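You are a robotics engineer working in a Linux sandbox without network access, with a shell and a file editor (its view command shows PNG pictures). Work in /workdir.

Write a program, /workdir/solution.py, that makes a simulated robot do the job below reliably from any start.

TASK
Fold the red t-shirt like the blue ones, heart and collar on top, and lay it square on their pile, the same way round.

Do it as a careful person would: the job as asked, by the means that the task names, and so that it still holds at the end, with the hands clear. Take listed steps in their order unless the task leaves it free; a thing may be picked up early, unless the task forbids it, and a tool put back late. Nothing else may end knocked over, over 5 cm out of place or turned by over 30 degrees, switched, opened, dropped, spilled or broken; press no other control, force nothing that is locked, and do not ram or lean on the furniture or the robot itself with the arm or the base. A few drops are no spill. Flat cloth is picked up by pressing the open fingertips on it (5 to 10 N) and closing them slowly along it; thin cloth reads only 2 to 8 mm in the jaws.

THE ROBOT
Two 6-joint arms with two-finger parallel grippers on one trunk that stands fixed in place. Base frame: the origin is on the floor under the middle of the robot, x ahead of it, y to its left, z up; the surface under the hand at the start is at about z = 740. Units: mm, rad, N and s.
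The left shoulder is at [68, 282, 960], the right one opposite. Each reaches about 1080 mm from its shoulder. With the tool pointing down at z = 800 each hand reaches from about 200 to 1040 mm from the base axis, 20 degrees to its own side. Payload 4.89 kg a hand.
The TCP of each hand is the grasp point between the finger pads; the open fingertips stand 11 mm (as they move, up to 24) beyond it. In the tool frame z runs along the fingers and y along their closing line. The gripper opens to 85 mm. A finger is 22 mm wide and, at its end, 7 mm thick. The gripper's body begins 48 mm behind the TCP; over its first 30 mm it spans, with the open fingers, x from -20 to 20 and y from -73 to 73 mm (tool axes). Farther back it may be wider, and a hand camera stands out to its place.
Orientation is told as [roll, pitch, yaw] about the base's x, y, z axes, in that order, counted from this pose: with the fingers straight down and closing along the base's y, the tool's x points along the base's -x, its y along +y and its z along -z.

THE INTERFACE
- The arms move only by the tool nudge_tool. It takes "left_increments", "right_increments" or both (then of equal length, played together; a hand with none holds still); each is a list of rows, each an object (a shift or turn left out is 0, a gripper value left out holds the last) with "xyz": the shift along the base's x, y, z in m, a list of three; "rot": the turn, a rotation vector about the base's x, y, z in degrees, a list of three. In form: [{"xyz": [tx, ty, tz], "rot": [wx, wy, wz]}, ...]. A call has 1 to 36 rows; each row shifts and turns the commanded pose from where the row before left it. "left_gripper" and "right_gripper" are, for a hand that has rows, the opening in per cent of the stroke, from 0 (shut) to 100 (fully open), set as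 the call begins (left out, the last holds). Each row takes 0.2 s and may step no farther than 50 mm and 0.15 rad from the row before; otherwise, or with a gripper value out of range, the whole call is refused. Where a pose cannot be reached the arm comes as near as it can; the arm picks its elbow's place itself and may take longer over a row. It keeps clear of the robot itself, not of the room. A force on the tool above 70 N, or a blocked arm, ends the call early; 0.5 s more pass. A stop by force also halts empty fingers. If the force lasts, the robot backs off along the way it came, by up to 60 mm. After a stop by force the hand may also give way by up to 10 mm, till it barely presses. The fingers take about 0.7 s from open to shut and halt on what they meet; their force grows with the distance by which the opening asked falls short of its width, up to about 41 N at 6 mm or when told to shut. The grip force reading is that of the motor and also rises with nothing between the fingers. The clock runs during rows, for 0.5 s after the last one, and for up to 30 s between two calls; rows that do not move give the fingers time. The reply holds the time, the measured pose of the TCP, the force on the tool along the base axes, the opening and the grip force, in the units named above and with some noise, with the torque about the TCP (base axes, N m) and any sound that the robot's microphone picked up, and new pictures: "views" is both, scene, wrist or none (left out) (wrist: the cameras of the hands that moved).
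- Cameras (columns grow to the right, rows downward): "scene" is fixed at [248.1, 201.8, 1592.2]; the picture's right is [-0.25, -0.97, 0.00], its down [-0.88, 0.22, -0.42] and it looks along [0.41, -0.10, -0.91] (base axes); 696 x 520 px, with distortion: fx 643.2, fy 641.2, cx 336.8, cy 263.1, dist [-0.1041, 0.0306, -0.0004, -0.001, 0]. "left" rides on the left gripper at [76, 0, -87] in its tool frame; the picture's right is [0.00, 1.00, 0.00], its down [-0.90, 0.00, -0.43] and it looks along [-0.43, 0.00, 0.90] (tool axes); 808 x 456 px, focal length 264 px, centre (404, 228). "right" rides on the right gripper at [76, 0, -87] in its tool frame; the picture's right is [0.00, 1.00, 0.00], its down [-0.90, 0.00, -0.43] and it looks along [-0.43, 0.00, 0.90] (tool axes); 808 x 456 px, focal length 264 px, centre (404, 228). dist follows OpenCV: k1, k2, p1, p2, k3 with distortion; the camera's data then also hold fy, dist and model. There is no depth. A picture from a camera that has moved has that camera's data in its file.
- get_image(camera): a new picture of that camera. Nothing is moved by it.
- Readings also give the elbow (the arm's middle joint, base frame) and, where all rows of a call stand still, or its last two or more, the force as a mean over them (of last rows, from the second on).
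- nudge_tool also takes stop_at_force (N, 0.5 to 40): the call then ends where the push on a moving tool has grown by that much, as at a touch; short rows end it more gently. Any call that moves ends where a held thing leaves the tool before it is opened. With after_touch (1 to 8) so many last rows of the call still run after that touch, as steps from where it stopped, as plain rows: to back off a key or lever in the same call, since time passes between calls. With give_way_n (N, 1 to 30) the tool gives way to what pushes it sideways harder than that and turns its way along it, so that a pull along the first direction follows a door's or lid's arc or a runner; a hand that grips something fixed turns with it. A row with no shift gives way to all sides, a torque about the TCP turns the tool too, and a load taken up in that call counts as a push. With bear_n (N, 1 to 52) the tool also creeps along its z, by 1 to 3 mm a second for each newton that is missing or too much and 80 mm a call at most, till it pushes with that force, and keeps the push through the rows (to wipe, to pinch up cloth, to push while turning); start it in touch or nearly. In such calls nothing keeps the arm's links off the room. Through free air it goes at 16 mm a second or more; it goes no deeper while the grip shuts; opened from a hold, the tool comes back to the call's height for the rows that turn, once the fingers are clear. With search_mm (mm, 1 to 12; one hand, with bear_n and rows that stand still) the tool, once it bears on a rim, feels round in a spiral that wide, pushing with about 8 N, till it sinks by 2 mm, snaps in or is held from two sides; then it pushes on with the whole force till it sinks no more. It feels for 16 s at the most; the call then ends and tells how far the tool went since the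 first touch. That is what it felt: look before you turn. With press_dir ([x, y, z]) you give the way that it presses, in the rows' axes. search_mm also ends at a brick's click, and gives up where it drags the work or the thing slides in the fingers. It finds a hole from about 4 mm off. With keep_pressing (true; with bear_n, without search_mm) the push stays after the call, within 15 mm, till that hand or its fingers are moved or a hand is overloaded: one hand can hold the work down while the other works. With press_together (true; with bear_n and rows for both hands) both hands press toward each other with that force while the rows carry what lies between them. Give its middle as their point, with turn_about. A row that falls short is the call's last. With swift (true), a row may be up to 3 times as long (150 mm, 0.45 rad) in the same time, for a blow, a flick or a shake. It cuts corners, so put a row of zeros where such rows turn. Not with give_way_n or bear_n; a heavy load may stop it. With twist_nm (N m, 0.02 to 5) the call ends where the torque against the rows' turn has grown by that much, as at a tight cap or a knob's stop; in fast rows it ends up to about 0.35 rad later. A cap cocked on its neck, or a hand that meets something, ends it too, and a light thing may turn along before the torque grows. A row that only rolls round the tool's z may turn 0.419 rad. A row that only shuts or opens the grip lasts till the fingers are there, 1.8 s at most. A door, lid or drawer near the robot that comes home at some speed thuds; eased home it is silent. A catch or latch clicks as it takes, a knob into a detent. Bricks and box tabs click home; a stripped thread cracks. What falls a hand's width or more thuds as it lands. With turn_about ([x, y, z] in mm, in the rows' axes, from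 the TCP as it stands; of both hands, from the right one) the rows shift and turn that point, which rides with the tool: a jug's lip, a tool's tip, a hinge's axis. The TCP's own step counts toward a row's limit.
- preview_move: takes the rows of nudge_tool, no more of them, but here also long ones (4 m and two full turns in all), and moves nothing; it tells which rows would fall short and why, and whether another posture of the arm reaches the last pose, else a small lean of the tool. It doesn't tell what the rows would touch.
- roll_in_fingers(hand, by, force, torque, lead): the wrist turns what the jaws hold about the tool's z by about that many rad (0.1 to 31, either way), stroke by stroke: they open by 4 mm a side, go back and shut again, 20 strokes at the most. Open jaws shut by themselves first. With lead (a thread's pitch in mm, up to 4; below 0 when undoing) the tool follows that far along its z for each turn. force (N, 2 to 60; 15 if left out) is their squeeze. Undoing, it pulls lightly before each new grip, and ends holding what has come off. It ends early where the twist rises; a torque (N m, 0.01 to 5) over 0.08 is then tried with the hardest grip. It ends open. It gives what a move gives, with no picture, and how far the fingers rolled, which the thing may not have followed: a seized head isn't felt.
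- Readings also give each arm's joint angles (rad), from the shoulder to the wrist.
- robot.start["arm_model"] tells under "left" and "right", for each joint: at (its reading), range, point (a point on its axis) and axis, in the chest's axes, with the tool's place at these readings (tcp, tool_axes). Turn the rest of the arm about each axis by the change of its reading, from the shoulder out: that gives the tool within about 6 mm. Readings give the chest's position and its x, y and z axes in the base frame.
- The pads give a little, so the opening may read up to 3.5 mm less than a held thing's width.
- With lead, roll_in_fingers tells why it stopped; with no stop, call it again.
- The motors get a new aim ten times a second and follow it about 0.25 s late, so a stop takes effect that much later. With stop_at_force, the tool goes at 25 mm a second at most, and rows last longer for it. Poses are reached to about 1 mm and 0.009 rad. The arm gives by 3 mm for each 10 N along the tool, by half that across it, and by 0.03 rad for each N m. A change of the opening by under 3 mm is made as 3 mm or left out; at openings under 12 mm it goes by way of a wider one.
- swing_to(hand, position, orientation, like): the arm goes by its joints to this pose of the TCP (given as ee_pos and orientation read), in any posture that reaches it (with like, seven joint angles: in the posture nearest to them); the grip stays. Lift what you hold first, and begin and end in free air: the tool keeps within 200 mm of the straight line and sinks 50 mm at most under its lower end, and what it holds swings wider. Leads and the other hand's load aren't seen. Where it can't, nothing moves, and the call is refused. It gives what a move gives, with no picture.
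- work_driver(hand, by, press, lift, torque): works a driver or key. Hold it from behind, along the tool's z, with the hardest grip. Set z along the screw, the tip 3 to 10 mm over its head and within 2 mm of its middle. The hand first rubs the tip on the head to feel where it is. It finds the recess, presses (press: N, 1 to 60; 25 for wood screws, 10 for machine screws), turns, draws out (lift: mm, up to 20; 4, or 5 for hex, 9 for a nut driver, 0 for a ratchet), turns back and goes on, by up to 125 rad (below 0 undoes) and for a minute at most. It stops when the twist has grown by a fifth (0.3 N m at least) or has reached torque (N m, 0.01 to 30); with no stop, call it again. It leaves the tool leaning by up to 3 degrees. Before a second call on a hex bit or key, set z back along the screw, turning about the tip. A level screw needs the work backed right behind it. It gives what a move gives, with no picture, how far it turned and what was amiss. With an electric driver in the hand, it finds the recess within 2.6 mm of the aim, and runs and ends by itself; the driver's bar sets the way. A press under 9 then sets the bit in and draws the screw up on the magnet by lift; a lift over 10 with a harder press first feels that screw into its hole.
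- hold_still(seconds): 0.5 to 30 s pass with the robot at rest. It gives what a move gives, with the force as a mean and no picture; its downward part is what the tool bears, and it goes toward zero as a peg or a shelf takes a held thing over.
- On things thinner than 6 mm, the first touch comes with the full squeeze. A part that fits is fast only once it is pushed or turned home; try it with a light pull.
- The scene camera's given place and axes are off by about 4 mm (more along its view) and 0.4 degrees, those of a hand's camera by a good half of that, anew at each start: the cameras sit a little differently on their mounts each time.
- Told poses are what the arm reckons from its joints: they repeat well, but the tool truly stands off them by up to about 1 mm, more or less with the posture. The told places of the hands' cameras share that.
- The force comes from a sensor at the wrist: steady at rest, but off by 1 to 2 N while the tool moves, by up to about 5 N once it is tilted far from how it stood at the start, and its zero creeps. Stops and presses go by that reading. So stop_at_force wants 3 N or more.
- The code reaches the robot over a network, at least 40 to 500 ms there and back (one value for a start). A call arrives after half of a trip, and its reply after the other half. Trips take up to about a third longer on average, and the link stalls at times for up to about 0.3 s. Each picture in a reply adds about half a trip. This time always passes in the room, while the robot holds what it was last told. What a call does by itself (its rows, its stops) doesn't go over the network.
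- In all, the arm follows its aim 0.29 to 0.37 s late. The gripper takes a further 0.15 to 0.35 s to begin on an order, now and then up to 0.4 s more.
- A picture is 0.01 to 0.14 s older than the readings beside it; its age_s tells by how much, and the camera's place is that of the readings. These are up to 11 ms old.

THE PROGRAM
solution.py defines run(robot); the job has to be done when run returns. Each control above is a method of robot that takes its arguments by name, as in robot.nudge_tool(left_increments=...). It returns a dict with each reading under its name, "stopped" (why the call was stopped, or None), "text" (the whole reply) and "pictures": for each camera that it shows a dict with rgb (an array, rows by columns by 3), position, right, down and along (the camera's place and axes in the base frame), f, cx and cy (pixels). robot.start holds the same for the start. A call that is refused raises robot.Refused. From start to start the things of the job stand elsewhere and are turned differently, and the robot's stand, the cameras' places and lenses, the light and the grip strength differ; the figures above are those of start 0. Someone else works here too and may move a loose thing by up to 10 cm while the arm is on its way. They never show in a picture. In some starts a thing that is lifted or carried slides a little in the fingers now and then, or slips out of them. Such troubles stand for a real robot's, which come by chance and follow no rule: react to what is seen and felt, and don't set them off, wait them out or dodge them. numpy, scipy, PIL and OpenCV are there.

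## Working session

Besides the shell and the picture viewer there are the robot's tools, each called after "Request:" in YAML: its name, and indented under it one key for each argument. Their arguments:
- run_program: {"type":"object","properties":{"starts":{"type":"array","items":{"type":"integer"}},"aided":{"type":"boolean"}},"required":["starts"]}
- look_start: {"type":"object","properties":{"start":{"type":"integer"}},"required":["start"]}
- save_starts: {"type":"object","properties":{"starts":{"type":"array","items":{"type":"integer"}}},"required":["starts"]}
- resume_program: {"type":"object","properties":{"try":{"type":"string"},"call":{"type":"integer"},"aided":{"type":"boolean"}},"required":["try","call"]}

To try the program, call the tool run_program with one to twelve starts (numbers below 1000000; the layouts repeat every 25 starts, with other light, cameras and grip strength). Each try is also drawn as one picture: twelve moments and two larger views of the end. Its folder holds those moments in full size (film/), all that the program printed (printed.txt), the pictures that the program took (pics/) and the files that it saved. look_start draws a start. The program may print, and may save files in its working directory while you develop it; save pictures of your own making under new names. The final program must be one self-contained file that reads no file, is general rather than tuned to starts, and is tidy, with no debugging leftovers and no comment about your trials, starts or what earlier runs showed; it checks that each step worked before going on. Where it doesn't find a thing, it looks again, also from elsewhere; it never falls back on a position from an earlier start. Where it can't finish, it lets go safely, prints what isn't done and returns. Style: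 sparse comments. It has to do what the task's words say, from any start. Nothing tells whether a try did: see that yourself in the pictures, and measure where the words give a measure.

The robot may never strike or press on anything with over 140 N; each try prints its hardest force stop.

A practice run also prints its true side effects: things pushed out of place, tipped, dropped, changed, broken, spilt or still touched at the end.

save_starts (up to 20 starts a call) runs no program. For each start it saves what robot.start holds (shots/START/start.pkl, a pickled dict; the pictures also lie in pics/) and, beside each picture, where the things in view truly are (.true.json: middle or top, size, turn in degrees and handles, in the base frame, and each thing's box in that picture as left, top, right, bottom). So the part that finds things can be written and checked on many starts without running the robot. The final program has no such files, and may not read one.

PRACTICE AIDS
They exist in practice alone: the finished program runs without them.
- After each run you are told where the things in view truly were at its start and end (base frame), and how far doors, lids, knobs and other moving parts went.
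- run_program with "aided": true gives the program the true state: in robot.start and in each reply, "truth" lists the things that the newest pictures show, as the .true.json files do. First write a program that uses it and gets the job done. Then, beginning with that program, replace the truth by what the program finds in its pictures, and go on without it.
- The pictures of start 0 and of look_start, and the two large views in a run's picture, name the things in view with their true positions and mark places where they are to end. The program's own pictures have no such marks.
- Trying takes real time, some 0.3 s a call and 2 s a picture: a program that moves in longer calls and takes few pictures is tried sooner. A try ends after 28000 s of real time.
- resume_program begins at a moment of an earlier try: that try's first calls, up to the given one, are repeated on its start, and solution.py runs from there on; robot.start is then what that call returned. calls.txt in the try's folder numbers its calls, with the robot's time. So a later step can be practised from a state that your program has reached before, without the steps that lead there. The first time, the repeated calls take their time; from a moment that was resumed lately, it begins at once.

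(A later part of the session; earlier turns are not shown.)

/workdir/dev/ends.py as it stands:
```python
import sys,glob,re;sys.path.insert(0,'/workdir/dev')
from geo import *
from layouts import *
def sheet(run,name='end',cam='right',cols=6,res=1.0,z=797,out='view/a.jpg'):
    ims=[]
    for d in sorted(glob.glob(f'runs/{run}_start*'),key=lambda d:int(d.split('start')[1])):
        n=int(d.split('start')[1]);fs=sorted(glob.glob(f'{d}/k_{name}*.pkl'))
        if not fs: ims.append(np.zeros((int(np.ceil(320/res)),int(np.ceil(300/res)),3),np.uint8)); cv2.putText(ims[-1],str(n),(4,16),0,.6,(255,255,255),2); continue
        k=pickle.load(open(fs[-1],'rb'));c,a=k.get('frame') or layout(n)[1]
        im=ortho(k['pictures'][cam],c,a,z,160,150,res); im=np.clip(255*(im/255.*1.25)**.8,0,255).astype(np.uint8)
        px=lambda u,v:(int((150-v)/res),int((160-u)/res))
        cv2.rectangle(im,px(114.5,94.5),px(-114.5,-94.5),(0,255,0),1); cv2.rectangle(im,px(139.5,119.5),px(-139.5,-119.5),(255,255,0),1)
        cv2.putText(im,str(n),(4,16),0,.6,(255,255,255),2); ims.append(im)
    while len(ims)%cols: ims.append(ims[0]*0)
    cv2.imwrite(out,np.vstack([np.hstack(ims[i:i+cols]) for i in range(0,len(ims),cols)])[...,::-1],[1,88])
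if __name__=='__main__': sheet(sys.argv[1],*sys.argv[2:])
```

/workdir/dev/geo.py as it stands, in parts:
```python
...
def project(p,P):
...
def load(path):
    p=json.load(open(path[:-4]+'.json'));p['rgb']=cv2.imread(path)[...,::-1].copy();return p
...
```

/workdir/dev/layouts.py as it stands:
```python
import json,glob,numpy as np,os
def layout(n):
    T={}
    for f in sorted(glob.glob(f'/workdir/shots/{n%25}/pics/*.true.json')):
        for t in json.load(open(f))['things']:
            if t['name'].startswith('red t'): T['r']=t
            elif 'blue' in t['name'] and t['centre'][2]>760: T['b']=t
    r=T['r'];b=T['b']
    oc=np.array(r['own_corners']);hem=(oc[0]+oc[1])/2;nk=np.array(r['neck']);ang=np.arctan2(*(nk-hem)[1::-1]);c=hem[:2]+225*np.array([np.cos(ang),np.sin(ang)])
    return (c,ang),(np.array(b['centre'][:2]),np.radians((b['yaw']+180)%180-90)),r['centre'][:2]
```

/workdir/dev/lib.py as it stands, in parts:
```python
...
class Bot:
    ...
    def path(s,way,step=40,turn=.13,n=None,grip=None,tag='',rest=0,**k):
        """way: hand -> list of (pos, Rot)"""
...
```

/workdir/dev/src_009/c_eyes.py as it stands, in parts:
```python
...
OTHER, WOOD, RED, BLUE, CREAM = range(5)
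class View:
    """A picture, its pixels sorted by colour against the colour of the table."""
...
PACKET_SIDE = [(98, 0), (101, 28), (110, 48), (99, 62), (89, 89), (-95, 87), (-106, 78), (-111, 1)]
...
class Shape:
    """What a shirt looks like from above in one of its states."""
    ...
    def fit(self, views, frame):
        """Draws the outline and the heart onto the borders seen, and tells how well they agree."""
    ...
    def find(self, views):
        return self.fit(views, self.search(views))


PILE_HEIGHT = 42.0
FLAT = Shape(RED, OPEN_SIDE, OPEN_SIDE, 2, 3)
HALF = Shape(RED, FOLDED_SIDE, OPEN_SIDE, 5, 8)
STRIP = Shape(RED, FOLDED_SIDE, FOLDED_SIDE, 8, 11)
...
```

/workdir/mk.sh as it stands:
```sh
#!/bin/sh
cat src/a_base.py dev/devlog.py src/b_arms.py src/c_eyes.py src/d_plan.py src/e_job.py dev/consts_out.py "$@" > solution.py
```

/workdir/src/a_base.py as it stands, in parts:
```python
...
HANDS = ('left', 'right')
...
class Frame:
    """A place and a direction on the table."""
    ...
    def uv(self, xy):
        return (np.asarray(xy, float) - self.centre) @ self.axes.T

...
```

Request:
run_program:
  starts: [28,29,31,32,33,35,39,40,45,47,26,46]
  aided: true

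```text
start 28: the program ran to its end; ended at 135 s after 46 calls; force stops 0; side effects: none; picture: runs/010_start28/film.png
truly, at the start (base frame, mm): red t-shirt middle [624.0, -9.0, 742.0], its own corners (two of the hem, then the upper outer ends) [[396.0, 161.0, 742.0], [390.0, -172.0, 742.0], [734.0, -263.0, 743.0], [743.0, 241.0, 743.0]], the middle of its top edge [827.0, -13.0, 742.0], 100% lying open; folded blue t-shirt middle [557.0, -456.0, 771.0], turned -99.0 degrees; folded blue t-shirt middle [566.0, -460.0, 750.0], turned -101.0 degrees
truly, at the end (base frame, mm): red t-shirt middle [541.0, -451.0, 797.0], its own corners (two of the hem, then the upper outer ends) [[629.0, -435.0, 788.0], [631.0, -492.0, 787.0], [588.0, -403.0, 804.0], [580.0, -464.0, 790.0]], the middle of its top edge [649.0, -469.0, 783.0], 27% lying open; folded blue t-shirt middle [557.0, -456.0, 771.0], turned -99.0 degrees; folded blue t-shirt middle [566.0, -460.0, 750.0], turned -101.0 degrees
end 3 {'i': 36, 'u': 1, 'b': 0} corners [[-103, -92], [93, -83], [87, 99], [-114, 80]] neck [93, 2] own [[68, 32], [79, -24], [22, 57], [24, -4]] top 818.0 797.0
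pat 3  corners [[-104, -92], [93, -83], [87, 99], [-115, 80]] neck [93, 2] own [[68, 32], [79, -24], [22, 57], [24, -4]] top 817.0 797.0

start 29: the program ran to its end; ended at 133 s after 46 calls; force stops 0; side effects: none; picture: runs/010_start29/film.png
truly, at the start (base frame, mm): red t-shirt middle [647.0, 22.0, 742.0], its own corners (two of the hem, then the upper outer ends) [[368.0, 80.0, 742.0], [502.0, -224.0, 742.0], [853.0, -163.0, 743.0], [650.0, 299.0, 743.0]], the middle of its top edge [832.0, 103.0, 742.0], 100% lying open; folded blue t-shirt middle [553.0, -452.0, 771.0], turned -73.0 degrees; folded blue t-shirt middle [562.0, -441.0, 750.0], turned -76.0 degrees
truly, at the end (base frame, mm): red t-shirt middle [541.0, -458.0, 797.0], its own corners (two of the hem, then the upper outer ends) [[620.0, -399.0, 792.0], [608.0, -445.0, 786.0], [576.0, -393.0, 806.0], [585.0, -469.0, 796.0]], the middle of its top edge [653.0, -432.0, 783.0], 28% lying open; folded blue t-shirt middle [553.0, -452.0, 771.0], turned -73.0 degrees; folded blue t-shirt middle [562.0, -441.0, 750.0], turned -76.0 degrees
end 4 {'i': 44, 'u': 1, 'b': 0} corners [[-97, 89], [-107, -89], [99, -95], [99, 77]] neck [101, -10] own [[80, 31], [55, -9], [39, 50], [26, -26]] top 819.0 797.0
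pat 4  corners [[-99, 90], [-110, -89], [99, -95], [99, 77]] neck [101, -10] own [[80, 31], [55, -9], [39, 50], [26, -26]] top 816.0 797.0

start 31: the program ran to its end; ended at 119 s after 46 calls; force stops 0; side effects: none; picture: runs/010_start31/film.png
truly, at the start (base frame, mm): red t-shirt middle [688.0, 82.0, 742.0], its own corners (two of the hem, then the upper outer ends) [[438.0, 219.0, 742.0], [479.0, -112.0, 742.0], [833.0, -155.0, 743.0], [771.0, 346.0, 743.0]], the middle of its top edge [889.0, 106.0, 742.0], 100% lying open; folded blue t-shirt middle [658.0, -320.0, 771.0], turned -103.0 degrees; folded blue t-shirt middle [668.0, -321.0, 750.0], turned -106.0 degrees
truly, at the end (base frame, mm): red t-shirt middle [646.0, -315.0, 797.0], its own corners (two of the hem, then the upper outer ends) [[772.0, -261.0, 788.0], [712.0, -369.0, 797.0], [696.0, -269.0, 796.0], [681.0, -328.0, 786.0]], the middle of its top edge [748.0, -339.0, 783.0], 27% lying open; folded blue t-shirt middle [658.0, -320.0, 771.0], turned -103.0 degrees; folded blue t-shirt middle [668.0, -321.0, 750.0], turned -106.0 degrees
end 6 {'i': 36, 'u': 1, 'b': 30} corners [[-108, -79], [91, -88], [93, 93], [-105, 82]] neck [92, 2] own [[98, 83], [64, -36], [26, 58], [24, -3]] top 818.0 797.0
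pat 6  corners [[-109, -79], [90, -88], [93, 93], [-107, 83]] neck [92, 2] own [[98, 83], [64, -36], [26, 58], [24, -3]] top 818.0 797.0

start 32: the program ran to its end; ended at 131 s after 46 calls; force stops 0; side effects: none; picture: runs/010_start32/film.png
truly, at the start (base frame, mm): red t-shirt middle [697.0, 113.0, 742.0], its own corners (two of the hem, then the upper outer ends) [[444.0, 244.0, 742.0], [492.0, -85.0, 742.0], [847.0, -120.0, 743.0], [774.0, 379.0, 743.0]], the middle of its top edge [898.0, 142.0, 742.0], 100% lying open; folded blue t-shirt middle [684.0, -352.0, 771.0], turned -68.0 degrees; folded blue t-shirt middle [692.0, -344.0, 750.0], turned -70.0 degrees
truly, at the end (base frame, mm): red t-shirt middle [675.0, -353.0, 797.0], its own corners (two of the hem, then the upper outer ends) [[733.0, -265.0, 788.0], [741.0, -346.0, 800.0], [696.0, -284.0, 804.0], [720.0, -359.0, 801.0]], the middle of its top edge [778.0, -311.0, 783.0], 28% lying open; folded blue t-shirt middle [684.0, -352.0, 771.0], turned -68.0 degrees; folded blue t-shirt middle [692.0, -344.0, 750.0], turned -70.0 degrees
end 7 {'i': 44, 'u': 1, 'b': 30} corners [[-101, 87], [-102, -92], [103, -82], [88, 101]] neck [103, 3] own [[78, 62], [55, -16], [37, 59], [31, -20]] top 818.0 797.0
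pat 7  corners [[-109, 80], [-102, -92], [103, -82], [88, 101]] neck [103, 3] own [[78, 62], [55, -16], [37, 59], [31, -20]] top 818.0 797.0

start 33: the program ran to its end; ended at 131 s after 46 calls; force stops 0; side effects: none; picture: runs/010_start33/film.png
truly, at the start (base frame, mm): red t-shirt middle [640.0, 96.0, 742.0], its own corners (two of the hem, then the upper outer ends) [[364.0, 169.0, 742.0], [483.0, -142.0, 742.0], [837.0, -99.0, 743.0], [657.0, 373.0, 743.0]], the middle of its top edge [829.0, 169.0, 742.0], 100% lying open; folded blue t-shirt middle [688.0, -343.0, 771.0], turned -78.0 degrees; folded blue t-shirt middle [698.0, -331.0, 750.0], turned -81.0 degrees
truly, at the end (base frame, mm): red t-shirt middle [676.0, -335.0, 798.0], its own corners (two of the hem, then the upper outer ends) [[755.0, -284.0, 787.0], [769.0, -361.0, 788.0], [701.0, -271.0, 810.0], [693.0, -308.0, 809.0]], the middle of its top edge [779.0, -305.0, 783.0], 27% lying open; folded blue t-shirt middle [688.0, -343.0, 771.0], turned -78.0 degrees; folded blue t-shirt middle [698.0, -331.0, 750.0], turned -81.0 degrees
end 8 {'i': 36, 'u': 0, 'b': 30} corners [[-99, 93], [-94, -83], [103, -71], [94, 104]] neck [97, 18] own [[78, 44], [75, -34], [28, 68], [12, 33]] top 818.0 798.0
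pat 8  corners [[-99, 93], [-96, -84], [103, -71], [94, 104]] neck [97, 18] own [[78, 44], [75, -34], [28, 68], [12, 33]] top 818.0 798.0

start 35: the program ran to its end; ended at 121 s after 46 calls; force stops 0; side effects: none; picture: runs/010_start35/film.png
truly, at the start (base frame, mm): red t-shirt middle [651.0, 3.0, 742.0], its own corners (two of the hem, then the upper outer ends) [[398.0, 135.0, 742.0], [445.0, -195.0, 742.0], [800.0, -231.0, 743.0], [729.0, 269.0, 743.0]], the middle of its top edge [852.0, 31.0, 742.0], 100% lying open; folded blue t-shirt middle [540.0, -465.0, 771.0], turned -100.0 degrees; folded blue t-shirt middle [550.0, -468.0, 750.0], turned -103.0 degrees
truly, at the end (base frame, mm): red t-shirt middle [529.0, -462.0, 800.0], its own corners (two of the hem, then the upper outer ends) [[651.0, -416.0, 783.0], [606.0, -506.0, 793.0], [574.0, -410.0, 804.0], [577.0, -476.0, 811.0]], the middle of its top edge [625.0, -484.0, 783.0], 25% lying open; folded blue t-shirt middle [540.0, -465.0, 771.0], turned -100.0 degrees; folded blue t-shirt middle [550.0, -468.0, 750.0], turned -103.0 degrees
end 10 {'i': 44, 'u': 0, 'b': 30} corners [[-104, -85], [86, -84], [90, 81], [-103, 75]] neck [87, -4] own [[101, 68], [72, -29], [24, 60], [38, -4]] top 825.0 800.0
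pat 10  corners [[-105, -85], [86, -84], [90, 81], [-103, 75]] neck [87, -4] own [[101, 68], [72, -29], [24, 60], [38, -4]] top 825.0 800.0

start 39: the program ran to its end; ended at 131 s after 46 calls; force stops 0; side effects: none; picture: runs/010_start39/film.png
truly, at the start (base frame, mm): red t-shirt middle [667.0, 121.0, 742.0], its own corners (two of the hem, then the upper outer ends) [[408.0, 240.0, 742.0], [472.0, -87.0, 742.0], [828.0, -104.0, 743.0], [731.0, 391.0, 743.0]], the middle of its top edge [866.0, 160.0, 742.0], 100% lying open; folded blue t-shirt middle [681.0, -330.0, 771.0], turned -60.0 degrees; folded blue t-shirt middle [687.0, -325.0, 750.0], turned -62.0 degrees
truly, at the end (base frame, mm): red t-shirt middle [663.0, -339.0, 797.0], its own corners (two of the hem, then the upper outer ends) [[712.0, -247.0, 787.0], [758.0, -321.0, 792.0], [674.0, -277.0, 796.0], [703.0, -321.0, 798.0]], the middle of its top edge [761.0, -288.0, 783.0], 27% lying open; folded blue t-shirt middle [681.0, -330.0, 771.0], turned -60.0 degrees; folded blue t-shirt middle [687.0, -325.0, 750.0], turned -62.0 degrees
end 14 {'i': 44, 'u': 0, 'b': 0} corners [[-112, 81], [-105, -88], [88, -88], [93, 81]] neck [90, -4] own [[68, 56], [71, -31], [20, 49], [24, -3]] top 821.0 797.0
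pat 14  corners [[-115, 79], [-106, -89], [88, -88], [93, 81]] neck [90, -4] own [[68, 56], [71, -31], [20, 49], [24, -3]] top 821.0 797.0

start 40: the program ran to its end; ended at 109 s after 46 calls; force stops 0; side effects: none; picture: runs/010_start40/film.png
truly, at the start (base frame, mm): red t-shirt middle [591.0, -20.0, 742.0], its own corners (two of the hem, then the upper outer ends) [[335.0, 105.0, 742.0], [391.0, -223.0, 742.0], [747.0, -249.0, 743.0], [662.0, 248.0, 743.0]], the middle of its top edge [791.0, 14.0, 742.0], 100% lying open; folded blue t-shirt middle [562.0, -406.0, 771.0], turned -113.0 degrees; folded blue t-shirt middle [571.0, -402.0, 750.0], turned -115.0 degrees
truly, at the end (base frame, mm): red t-shirt middle [556.0, -395.0, 795.0], its own corners (two of the hem, then the upper outer ends) [[664.0, -355.0, 783.0], [604.0, -473.0, 788.0], [612.0, -364.0, 798.0], [605.0, -418.0, 788.0]], the middle of its top edge [659.0, -448.0, 783.0], 30% lying open; folded blue t-shirt middle [562.0, -406.0, 771.0], turned -113.0 degrees; folded blue t-shirt middle [571.0, -402.0, 750.0], turned -115.0 degrees
end 15 {'i': 44, 'u': 1, 'b': 20, 't': 10} corners [[-104, -86], [104, -80], [97, 99], [-107, 83]] neck [106, -1] own [[74, 87], [65, -45], [30, 58], [44, 6]] top 821.0 795.0
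pat 15  corners [[-104, -87], [104, -80], [97, 99], [-108, 85]] neck [106, -1] own [[74, 87], [65, -45], [30, 58], [44, 6]] top 818.0 795.0

start 45: the program ran to its end; ended at 113 s after 46 calls; force stops 0; side effects: none; picture: runs/010_start45/film.png
truly, at the start (base frame, mm): red t-shirt middle [588.0, -11.0, 742.0], its own corners (two of the hem, then the upper outer ends) [[336.0, 122.0, 742.0], [382.0, -208.0, 742.0], [736.0, -245.0, 743.0], [667.0, 255.0, 743.0]], the middle of its top edge [789.0, 17.0, 742.0], 100% lying open; folded blue t-shirt middle [659.0, -402.0, 771.0], turned -57.0 degrees; folded blue t-shirt middle [664.0, -397.0, 750.0], turned -60.0 degrees
truly, at the end (base frame, mm): red t-shirt middle [652.0, -409.0, 796.0], its own corners (two of the hem, then the upper outer ends) [[698.0, -312.0, 790.0], [723.0, -391.0, 790.0], [687.0, -339.0, 802.0], [697.0, -398.0, 798.0]], the middle of its top edge [747.0, -351.0, 783.0], 28% lying open; folded blue t-shirt middle [659.0, -402.0, 771.0], turned -57.0 degrees; folded blue t-shirt middle [664.0, -397.0, 750.0], turned -60.0 degrees
end 20 {'i': 52, 'u': 1, 'b': 20, 't': 10} corners [[-101, 87], [-104, -81], [93, -102], [97, 83]] neck [102, -5] own [[82, 54], [60, -26], [58, 38], [34, -17]] top 821.0 797.0
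pat 20  corners [[-103, 88], [-106, -80], [93, -102], [97, 83]] neck [102, -5] own [[82, 54], [60, -26], [58, 38], [34, -17]] top 821.0 796.0

start 47: the program ran to its end; ended at 109 s after 46 calls; force stops 0; side effects: none; picture: runs/010_start47/film.png
truly, at the start (base frame, mm): red t-shirt middle [659.0, -38.0, 742.0], its own corners (two of the hem, then the upper outer ends) [[441.0, 147.0, 742.0], [415.0, -185.0, 742.0], [754.0, -298.0, 743.0], [793.0, 205.0, 743.0]], the middle of its top edge [861.0, -53.0, 742.0], 100% lying open; folded blue t-shirt middle [556.0, -442.0, 771.0], turned -74.0 degrees; folded blue t-shirt middle [566.0, -430.0, 750.0], turned -76.0 degrees
truly, at the end (base frame, mm): red t-shirt middle [545.0, -450.0, 797.0], its own corners (two of the hem, then the upper outer ends) [[623.0, -390.0, 788.0], [626.0, -462.0, 786.0], [579.0, -384.0, 806.0], [589.0, -450.0, 799.0]], the middle of its top edge [652.0, -420.0, 783.0], 27% lying open; folded blue t-shirt middle [556.0, -442.0, 771.0], turned -74.0 degrees; folded blue t-shirt middle [566.0, -430.0, 750.0], turned -76.0 degrees
end 22 {'i': 52, 'u': 1, 'b': 20} corners [[-103, 79], [-104, -90], [100, -88], [98, 83]] neck [98, -5] own [[79, 32], [62, -39], [38, 49], [30, -17]] top 819.0 797.0
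pat 22  corners [[-105, 81], [-105, -92], [100, -88], [98, 83]] neck [98, -5] own [[79, 32], [62, -39], [38, 49], [30, -17]] top 818.0 797.0

start 26: the program ran to its end; ended at 124 s after 46 calls; force stops 0; side effects: none; picture: runs/010_start26/film.png
truly, at the start (base frame, mm): red t-shirt middle [735.0, 93.0, 742.0], its own corners (two of the hem, then the upper outer ends) [[494.0, 246.0, 742.0], [514.0, -87.0, 742.0], [864.0, -152.0, 743.0], [835.0, 352.0, 743.0]], the middle of its top edge [938.0, 105.0, 742.0], 100% lying open; folded blue t-shirt middle [714.0, -356.0, 771.0], turned -98.0 degrees; folded blue t-shirt middle [724.0, -360.0, 750.0], turned -100.0 degrees
truly, at the end (base frame, mm): red t-shirt middle [699.0, -361.0, 796.0], its own corners (two of the hem, then the upper outer ends) [[775.0, -346.0, 790.0], [772.0, -419.0, 786.0], [782.0, -350.0, 803.0], [737.0, -344.0, 789.0]], the middle of its top edge [811.0, -363.0, 783.0], 29% lying open; folded blue t-shirt middle [714.0, -356.0, 771.0], turned -98.0 degrees; folded blue t-shirt middle [724.0, -360.0, 750.0], turned -100.0 degrees
end 1 {'i': 44, 'u': 1, 'b': 45} corners [[-111, -86], [95, -102], [90, 87], [-104, 81]] neck [97, 7] own [[59, 18], [66, -54], [67, 15], [21, 15]] top 823.0 796.0
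pat 1  corners [[-114, -87], [95, -102], [90, 87], [-106, 83]] neck [97, 7] own [[59, 18], [66, -54], [67, 15], [21, 15]] top 819.0 796.0

start 46: the program ran to its end; ended at 124 s after 47 calls; force stops 0; side effects: none; picture: runs/010_start46/film.png
truly, at the start (base frame, mm): red t-shirt middle [685.0, 58.0, 742.0], its own corners (two of the hem, then the upper outer ends) [[419.0, 161.0, 742.0], [502.0, -161.0, 742.0], [859.0, -158.0, 743.0], [733.0, 330.0, 743.0]], the middle of its top edge [881.0, 108.0, 742.0], 100% lying open; folded blue t-shirt middle [627.0, -393.0, 771.0], turned -71.0 degrees; folded blue t-shirt middle [636.0, -383.0, 750.0], turned -73.0 degrees
truly, at the end (base frame, mm): red t-shirt middle [614.0, -402.0, 796.0], its own corners (two of the hem, then the upper outer ends) [[690.0, -280.0, 789.0], [708.0, -427.0, 788.0], [675.0, -352.0, 795.0], [645.0, -388.0, 786.0]], the middle of its top edge [717.0, -356.0, 783.0], 29% lying open; folded blue t-shirt middle [627.0, -393.0, 771.0], turned -71.0 degrees; folded blue t-shirt middle [636.0, -383.0, 750.0], turned -73.0 degrees
end 21 {'i': 44, 'u': 1, 'b': 20, 't': 0} corners [[-105, 79], [-110, -87], [89, -103], [96, 86]] neck [97, 6] own [[96, 86], [66, -59], [59, 23], [19, -1]] top 828.0 796.0
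pat 21  corners [[-112, 74], [-112, -87], [89, -103], [96, 86]] neck [97, 6] own [[96, 86], [66, -59], [59, 23], [19, -1]] top 822.0 796.0
```

```bash
cd /workdir && python dev/ends.py 010 && cp view/a.jpg view/b.jpg && cat > dev/sides.py <<'E'
import sys,glob;sys.path.insert(0,'/workdir/dev')
from geo import *
run=sys.argv[1];name=sys.argv[2] if len(sys.argv)>2 else 'end';ims=[]
for d in sorted(glob.glob(f'runs/{run}_start*'),key=lambda d:int(d.split('start')[1])):
    n=d.split('start')[1]
    try:k=pickle.load(open(sorted(glob.glob(f'{d}/k_{name}*.pkl'))[-1],'rb'))
    except: continue
    c,a=k['frame'];p=k['pictures']['left'];res=.5
    U,Z=np.meshgrid(np.arange(140,-140,-res),np.arange(860,725,-res));V=80
    P=np.stack([c[0]+U*np.cos(a)-V*np.sin(a),c[1]+U*np.sin(a)+V*np.cos(a),Z],-1)
    q=np.nan_to_num(project(p,P),nan=-10).astype(np.float32)
    im=cv2.remap(p['rgb'],q[...,0],q[...,1],cv2.INTER_CUBIC); im=np.clip(255*(im/255.*1.4)**.7,0,255).astype(np.uint8)
    cv2.putText(im,n,(4,16),0,.6,(255,255,255),2); ims.append(im)
while len(ims)%3: ims.append(ims[0]*0)
cv2.imwrite('view/a.jpg',np.vstack([np.hstack(ims[i:i+3]) for i in range(0,len(ims),3)])[...,::-1],[1,85])
E
python dev/sides.py 010; grep -h SHORT runs/010_*/log.txt | cut -c1-260
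```

```text
#34 over t=91.2/823  | l [707, -252, 1046] F3 w5.0 | r [743, -341, 1049] F3 w6.3 left SHORT: row 17 (row 17: the arm would meet the other arm; short by 12.0 mm and 0.105 rad)
```

View /workdir/view/b.jpg

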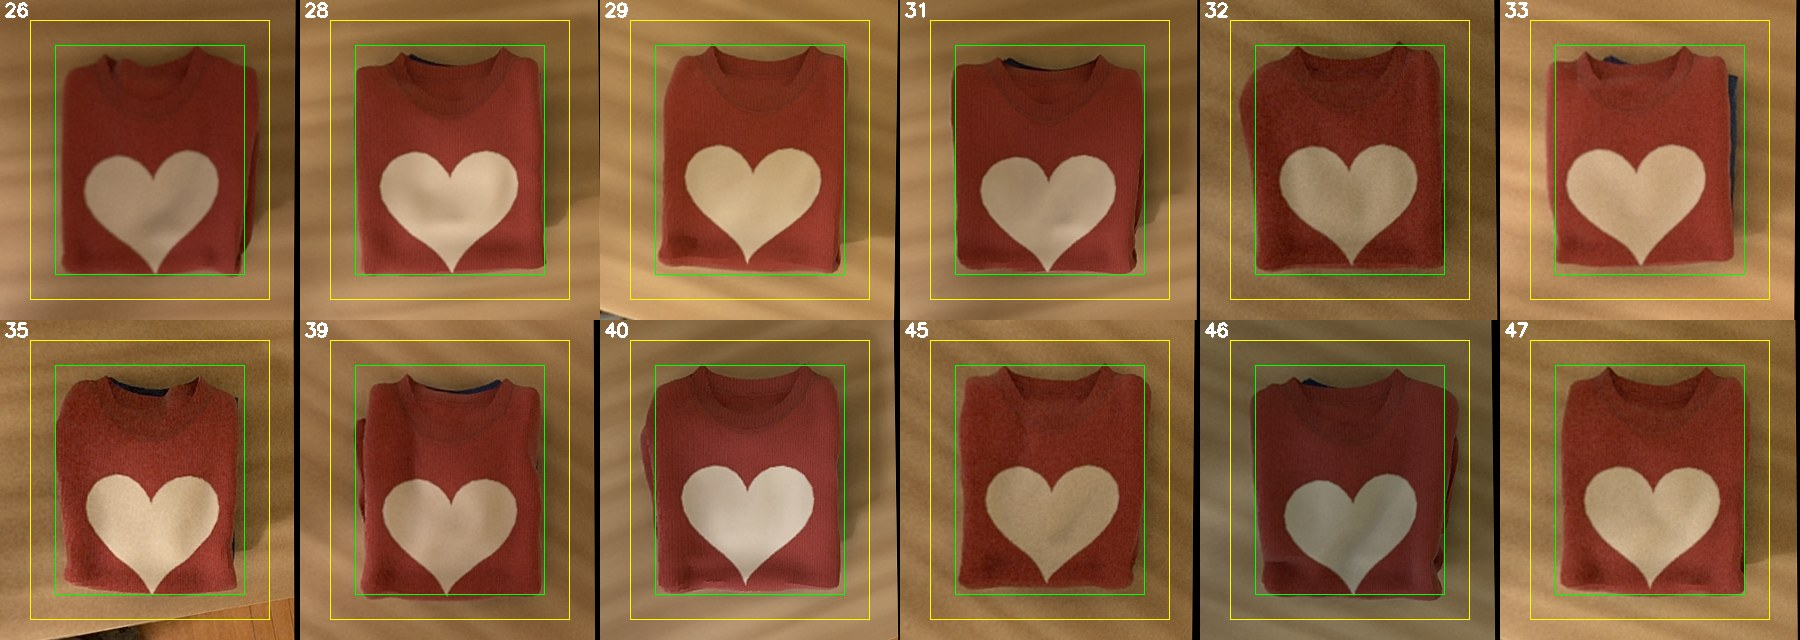

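View /workdir/view/a.jpg

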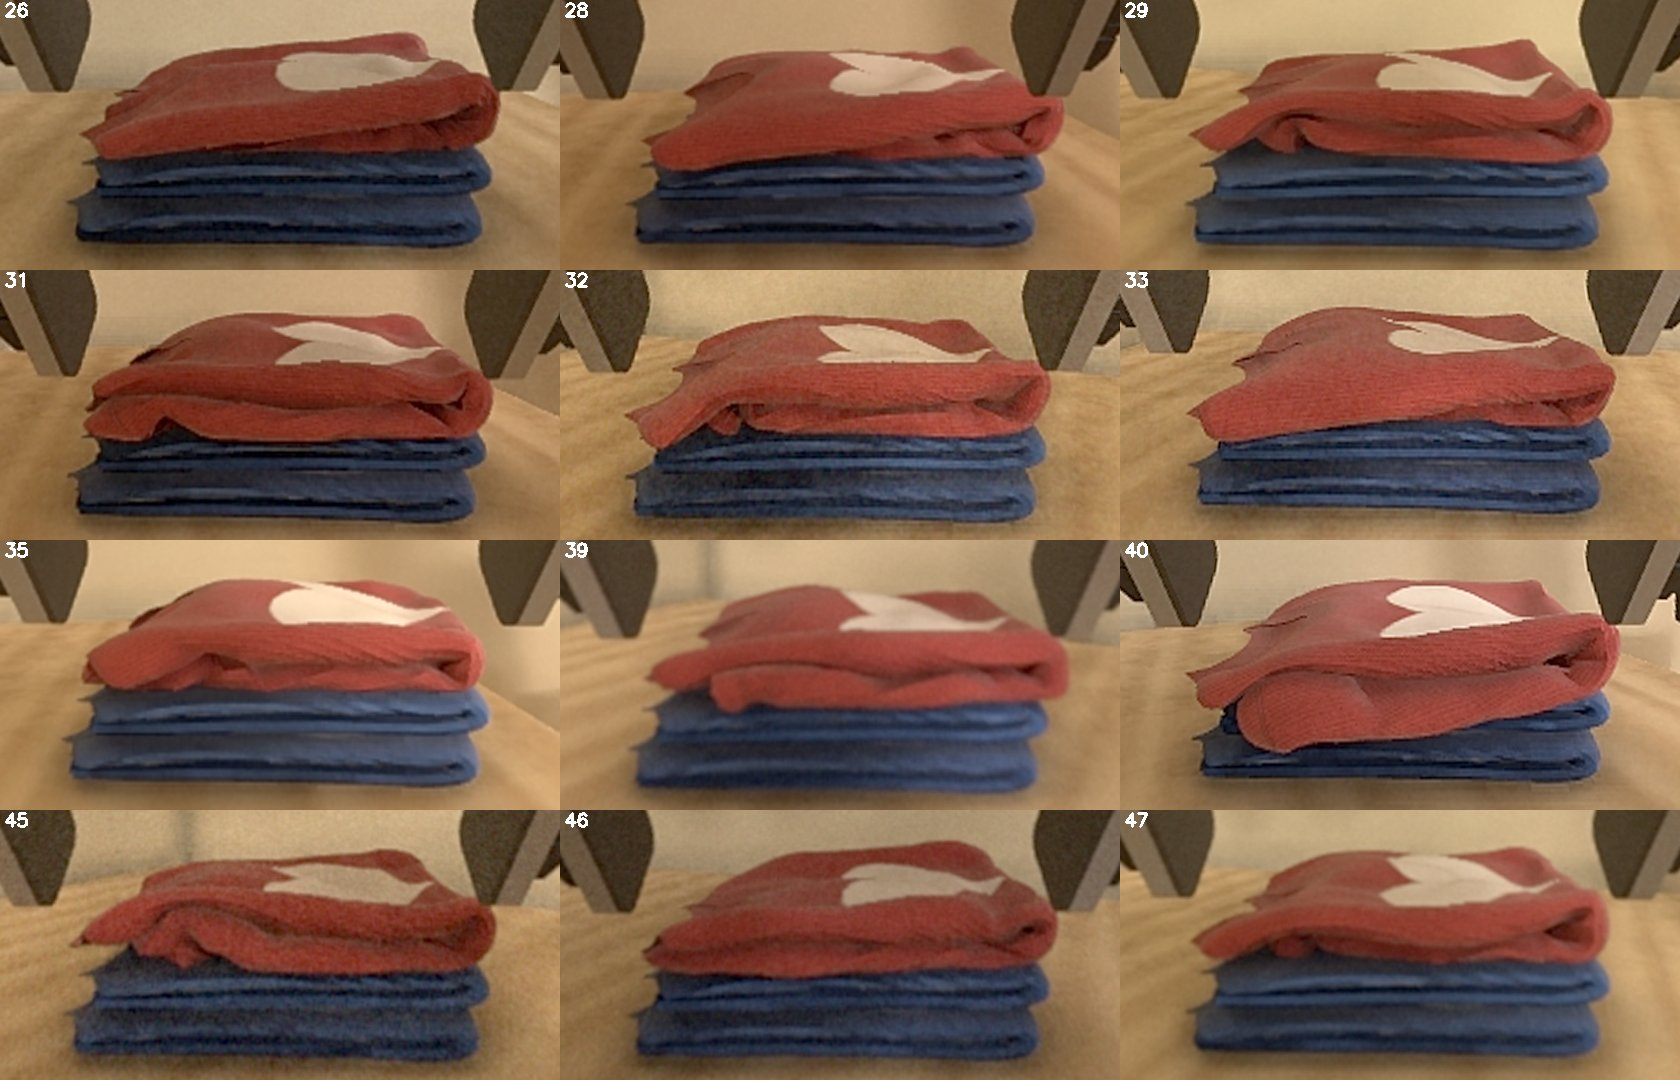

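```bash
cd /workdir && cat > dev/t10.py <<'E'
import sys,glob,pickle,time
exec(open('src/a_base.py').read()+open('src/c_eyes.py').read())
PACKET=Shape(RED,PACKET_SIDE,PACKET_SIDE,PILE_HEIGHT+14,PILE_HEIGHT+30,-100)
for d in sorted(glob.glob('runs/010_start*')+glob.glob('runs/009_start*')):
    out=[]
    if '010' in d and d[-1] in '5690':
      for name in ('flat','half','strip'):
        k=pickle.load(open(sorted(glob.glob(f'{d}/k_{name}*.pkl'))[-1],'rb'));V=[View(k['pictures'][h]) for h in HANDS]
        t=time.time();out.append(name+' '+' '.join('%.2f/%.2f/%d'%s.find(V)[1:] for s in (FLAT,HALF,STRIP))+' %.1fs'%(time.time()-t))
    k=pickle.load(open(sorted(glob.glob(f'{d}/k_end*.pkl'))[-1],'rb'));P=Frame(*k['frame']);m=PACKET.fit([View(k['pictures']['right'])],P)
    print(d[5:],'end',P.uv(m.frame.centre).round(),round(np.degrees(m.frame.angle-P.angle),1),'%.2f/%.2f/%d'%m[1:],*out,sep=' | ')
E
python dev/t10.py; grep -h -A3 "touch check" runs/010_*/log.txt | grep -E "touch3" | sed 's/t=[0-9.\/]*//; s/\[[^]]*\]//g' | paste - - | cut -c1-150; grep -h "check" runs/010_*/log.txt | paste - - - - ; python - <<'E'
import pickle
s=pickle.load(open('/workdir/shots/0/start.pkl','rb'));print([j['range'] for j in s['arm_model']['right']['joints']] if 'joints' in s['arm_model']['right'] else s['arm_model']['right'])
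E
```

```text
009_start10 | end | [-10.   0.] | -2.2 | 0.86/1.00/0
009_start13 | end | [2. 5.] | 0.4 | 0.84/0.96/0
009_start14 | end | [ 2. -1.] | 0.7 | 1.00/0.99/0
009_start15 | end | [-5.  1.] | 0.7 | 0.88/0.98/0
009_start20 | end | [-3.  7.] | 2.7 | 0.84/0.82/0
009_start22 | end | [-3.  2.] | -2.0 | 0.88/0.98/0
009_start24 | end | [-7. -1.] | -1.6 | 0.85/1.00/0
009_start3 | end | [-7. -0.] | -1.2 | 0.83/0.99/960
009_start4 | end | [-7.  5.] | -4.3 | 0.85/0.98/320
009_start6 | end | [-5.  0.] | -1.2 | 0.97/0.99/0
009_start7 | end | [-3. -8.] | -5.9 | 0.81/1.00/320
009_start8 | end | [-7. -6.] | -5.6 | 0.88/0.85/448
010_start26 | end | [-3. -2.] | 2.1 | 0.86/1.00/448 | flat 1.00/1.00/0 0.81/1.00/29504 0.42/0.62/61952 0.9s | half 0.70/0.73/0 1.00/1.00/0 0.76/1.00/32000 1.0s | strip 0.39/0.49/0 0.64/0.66/0 0.76/1.00/0 1.0s
010_start28 | end | [-3. -2.] | 1.3 | 0.86/1.00/0
010_start29 | end | [ 1. -4.] | -2.6 | 0.86/0.94/0 | flat 1.00/1.00/0 0.80/1.00/31296 0.46/0.46/65024 0.9s | half 0.70/0.72/0 1.00/1.00/0 0.76/1.00/32064 0.8s | strip 0.39/0.49/0 0.66/0.65/0 0.87/1.00/576 0.9s
010_start31 | end | [-4.  0.] | -2.6 | 0.92/0.97/0
010_start32 | end | [ 3. -1.] | 2.5 | 0.81/1.00/0
010_start33 | end | [ 3. 12.] | 3.4 | 0.83/0.17/0
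010_start35 | end | [-5.  2.] | -0.5 | 0.89/0.95/0 | flat 1.00/1.00/0 0.80/1.00/32000 0.43/0.37/64576 0.9s | half 0.69/0.73/64 1.00/1.00/0 0.77/1.00/32768 0.9s | strip 0.40/0.49/0 0.65/0.64/0 0.82/1.00/192 0.9s
010_start39 | end | [-9. -0.] | 0.9 | 0.91/0.98/0 | flat 1.00/1.00/0 0.80/1.00/30976 0.35/0.85/61120 0.9s | half 0.70/0.73/0 1.00/1.00/0 0.77/1.00/30720 0.9s | strip 0.39/0.47/0 0.65/0.65/0 0.82/1.00/384 1.0s
010_start40 | end | [2. 0.] | 0.1 | 0.79/0.97/0 | flat 1.00/1.00/0 0.80/1.00/31232 0.53/1.00/63360 1.0s | half 0.68/0.71/0 1.00/1.00/0 0.77/1.00/30592 0.9s | strip 0.39/0.48/0 0.65/0.64/64 0.85/1.00/256 0.8s
010_start45 | end | [ 3. -1.] | -0.8 | 0.88/0.83/0 | flat 1.00/1.00/64 0.80/1.00/32128 0.54/1.00/63296 0.8s | half 0.69/0.72/0 1.00/1.00/0 0.77/1.00/31872 0.8s | strip 0.39/0.48/0 0.66/0.64/0 0.88/1.00/0 0.9s
010_start46 | end | [-4.  6.] | 4.2 | 0.77/0.93/1152 | flat 1.00/1.00/0 0.79/1.00/32448 0.37/0.68/66112 0.9s | half 0.70/0.74/0 1.00/1.00/0 0.77/1.00/32000 0.8s | strip 0.40/0.49/0 0.64/0.65/0 0.80/1.00/64 0.8s
010_start47 | end | [-1. -4.] | -0.9 | 0.92/1.00/0
#30 touch3   | l  F9 w42.9 | r  F7 w42.9	#31 touch3   | l  F10 w7.3 | r  F10 w6.8
#30 touch3   | l  F5 w42.7 | r  F8 w43.2	#31 touch3   | l  F9 w6.0 | r  F7 w6.5
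#30 touch3   | l  F7 w42.5 | r  F9 w43.2	#31 touch3   | l  F8 w6.1 | r  F7 w6.5
#30 touch3   | l  F7 w42.9 | r  F5 w43.1	#31 touch3   | l  F8 w4.8 | r  F8 w6.4
#30 touch3   | l  F3 w42.5 | r  F6 w43.2	#31 touch3   | l  F7 w7.5 | r  F8 w6.8
#30 touch3   | l  F6 w42.9 | r  F7 w43.2	#31 touch3   | l  F8 w6.1 | r  F6 w7.2
#30 touch3   | l  F4 w42.9 | r  F5 w42.4	#31 touch3   | l  F7 w6.8 | r  F9 w6.8
#30 touch3   | l  F9 w43.3 | r  F9 w42.8	#31 touch3   | l  F8 w6.1 | r  F7 w6.7
#30 touch3   | l  F6 w42.3 | r  F4 w42.3	#31 touch3   | l  F10 w6.5 | r  F9 w7.7
#30 touch3   | l  F13 w42.9 | r  F12 w42.9	#31 touch3   | l  F11 w6.3 | r  F13 w4.8
#30 touch3   | l  F11 w42.9 | r  F11 w42.9	#31 touch3   | l  F11 w6.3 | r  F13 w6.3
#30 touch3   | l  F6 w42.4 | r  F6 w43.6	#31 touch3   | l  F9 w4.4 | r  F6 w6.0
touch check 2.56 [0.45, 1.0, 64.0]	touch check 3.71 [0.46, 0.98, 1344.0]	touch check 3.58 [0.58, 0.86, 1536.0]	pile check 4.28 [0.79, 0.99, 0.0]
touch check 4.63 [0.47, 1.0, 448.0]	touch check 10.13 [0.49, 1.0, 0.0]	touch check 16.74 [0.52, 0.98, 1152.0]	pile check 2.75 [0.76, 0.99, 0.0]
touch check 2.61 [0.47, 0.99, 640.0]	touch check 12.4 [0.53, 1.0, 128.0]	touch check 9.36 [0.53, 0.98, 2112.0]	pile check 5.51 [0.8, 0.99, 0.0]
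touch check 3.46 [0.43, 1.0, 768.0]	touch check 7.94 [0.53, 0.98, 384.0]	touch check 10.96 [0.54, 0.95, 448.0]	pile check 5.37 [0.82, 0.99, 0.0]
touch check 4.61 [0.45, 0.99, 512.0]	touch check 12.72 [0.49, 0.98, 320.0]	touch check 16.37 [0.6, 0.94, 1216.0]	pile check 2.22 [0.82, 0.97, 0.0]
touch check 2.16 [0.48, 1.0, 1088.0]	touch check 2.95 [0.49, 0.99, 576.0]	touch check 14.42 [0.62, 0.95, 2560.0]	pile check 4.81 [0.85, 0.99, 0.0]
touch check 2.67 [0.46, 1.0, 256.0]	touch check 5.33 [0.46, 0.99, 1024.0]	touch check 16.52 [0.58, 0.94, 3200.0]	pile check 3.24 [0.78, 0.97, 0.0]
touch check 1.08 [0.48, 1.0, 384.0]	touch check 7.91 [0.5, 0.99, 448.0]	touch check 6.97 [0.53, 0.97, 960.0]	pile check 4.42 [0.83, 0.97, 0.0]
touch check 2.65 [0.48, 1.0, 704.0]	touch check 8.25 [0.55, 1.0, 256.0]	touch check 3.69 [0.67, 0.97, 896.0]	pile check 3.94 [0.75, 0.99, 0.0]
touch check 2.52 [0.48, 1.0, 640.0]	touch check 17.52 [0.51, 1.0, 896.0]	touch check 6.84 [0.62, 0.96, 1600.0]	pile check 3.11 [0.84, 0.96, 0.0]
touch check 1.55 [0.48, 1.0, 768.0]	touch check 12.38 [0.49, 1.0, 320.0]	touch check 5.33 [0.58, 0.97, 256.0]	pile check 4.57 [0.79, 0.99, 0.0]
touch check 1.69 [0.47, 1.0, 512.0]	touch check 6.6 [0.49, 1.0, 256.0]	touch check 19.56 [0.43, 0.87, 7296.0]	pile check 1.85 [0.83, 0.93, 0.0]
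{'at': [0.28117, 0.36181, 0.0, 1.44967, 1.81183, 1.57062, 0.28082], 'range': [[-2.96706, 2.96706], [-1.65806, 1.95477], [0.0, 0.0], [0.03491, 2.86234], [-1.15192, 4.76475], [-2.96706, 2.96706], [-3.05433, 3.05433]], 'point': [[60.0, -420.0, 0.0], [21.7, -287.4, 0.0], [21.7, -287.4, 0.0], [202.6, -371.5, 397.5], [568.3, -265.9, 304.0], [533.1, -143.9, 304.0], [629.2, -116.1, 204.0]], 'axis': [[0.0, 0.0, 1.0], [-0.2775, 0.9607, 0.0], [0.0, 0.0, 0.0], [-0.2775, 0.9607, 0.0], [0.2775, -0.9607, 0.0], [-0.9607, -0.2775, -0.0002], [0.0001, 0.0003, -1.0]], 'slides': [False, False, False, False, False, False, False], 'tcp': [629.2, -116.0, 62.0], 'tool_axes': [[-1.0, -0.0005, -0.0001], [-0.0005, 1.0, 0.0003], [0.0001, 0.0003, -1.0]]}
```

```bash
cd /workdir && grep -E "pile|pull|push" runs/009_start13/log.txt | cut -c1-170; python - <<'E'
import pickle,glob
for n in (13,24):
  for f in sorted(glob.glob(f'/workdir/runs/009_start{n}/k_*.pkl'),key=lambda f:f[-7:]):
    if any(k in f for k in ('pile','pull','push','end')):
        k=pickle.load(open(f,'rb'));print(f[-22:],[(t['centre'],t['yaw']) for t in k['truth'] if 'blue' in t['name']])
E
```

```text
#23 pile t=61.3/588  | l [560, 260, 1004] F0 w18.8 | r [731, -404, 1054] F1 w18.8
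#24 pile t=62.2/590  | l [560, 260, 1004] F0 w18.8 | r [731, -404, 1054] F1 w18.8
pile (718, -438) at -28.2 deg [-75.0, 0.0]
#25 pull t=67.3/596  | l [560, 260, 1004] F0 w59.7 | r [855, -512, 894] F0 w59.7
#26 pull t=69.0/598  | l [560, 260, 1004] F0 w59.7 | r [855, -512, 768] F1 w59.7
#27 pull t=70.0/599  | l [560, 260, 1004] F0 w59.7 | r [855, -512, 768] F1 w59.7
#28 pull t=73.8/606  | l [560, 260, 1004] F0 w59.7 | r [756, -459, 769] F1 w59.7
#29 pull t=75.7/609  | l [560, 260, 1004] F0 w59.7 | r [781, -473, 894] F1 w59.7
#30 pull t=79.1/612  | l [560, 260, 1004] F0 w59.7 | r [664, -380, 1054] F1 w59.7
#31 pull t=80.1/614  | l [560, 260, 1004] F0 w59.7 | r [664, -380, 1054] F1 w59.7
pile now (639, -402) at -26.1 deg
pile check 4.44 [0.84, 0.98, 0.0]
#49 push t=125.5/1070  | l [561, 259, 1004] F0 w60.0 | r [486, -327, 890] F5 w59.2
#50 push t=127.2/1071  | l [561, 259, 1004] F0 w60.0 | r [487, -327, 764] F5 w59.2
#51 push t=128.1/1072  | l [561, 259, 1004] F0 w60.0 | r [487, -327, 764] F4 w59.2
#52 push t=131.9/1096  | l [560, 259, 1004] F0 w60.0 | r [591, -377, 768] F7 w60.3
#53 push t=133.9/1099  | l [561, 259, 1004] F0 w60.0 | r [567, -367, 886] F5 w59.2
start13/k_pile_024.pkl [([718.0, -439.0, 771.0], -118.0), ([726.0, -436.0, 750.0], -121.0)]
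start13/k_pull_027.pkl [([726.0, -436.0, 750.0], -121.0), ([718.0, -439.0, 771.0], -118.0)]
start13/k_pull_031.pkl [([639.0, -403.0, 771.0], -116.0), ([648.0, -399.0, 750.0], -118.0)]
_start13/k_end_048.pkl [([639.0, -402.0, 771.0], -116.0), ([648.0, -399.0, 750.0], -118.0)]
start13/k_push_051.pkl [([639.0, -402.0, 771.0], -116.0), ([648.0, -399.0, 750.0], -118.0)]
_start13/k_end_055.pkl [([712.0, -430.0, 771.0], -110.0), ([709.0, -421.0, 750.0], -112.0)]
start24/k_pile_024.pkl [([706.0, -418.0, 771.0], -114.0), ([716.0, -413.0, 750.0], -116.0)]
start24/k_pull_027.pkl [([716.0, -413.0, 750.0], -116.0), ([706.0, -418.0, 771.0], -114.0)]
start24/k_pull_031.pkl [([650.0, -397.0, 771.0], -111.0), ([659.0, -394.0, 750.0], -114.0)]
_start24/k_end_048.pkl [([650.0, -397.0, 771.0], -111.0), ([659.0, -394.0, 750.0], -114.0)]
start24/k_push_051.pkl [([650.0, -397.0, 771.0], -111.0), ([659.0, -394.0, 750.0], -114.0)]
_start24/k_end_055.pkl [([694.0, -410.0, 771.0], -108.0), ([697.0, -405.0, 750.0], -110.0)]
```

```bash
cd /workdir && cat > dev/kinds.py <<'E'
import sys,glob,pickle
exec(open('src/a_base.py').read()+open('src/c_eyes.py').read())
pal=np.array([[0,0,0],[90,140,60],[255,0,0],[0,80,255],[255,255,255]],np.uint8);rows=[]
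for a in sys.argv[1:]:
    d,name,h=a.split(':');k=pickle.load(open(sorted(glob.glob(f'runs/{d}/k_{name}*.pkl'))[-1],'rb'));v=View(k['pictures'][h])
    rows.append(cv2.resize(np.hstack([k['pictures'][h]['rgb'][...,:3],pal[v.kinds]]),(1212,342)))
cv2.imwrite('view/a.jpg',np.vstack(rows)[...,::-1],[1,85])
E
python dev/kinds.py 010_start33:end:right 010_start45:end:right 009_start20:end:right
```

```text
(no output)
```

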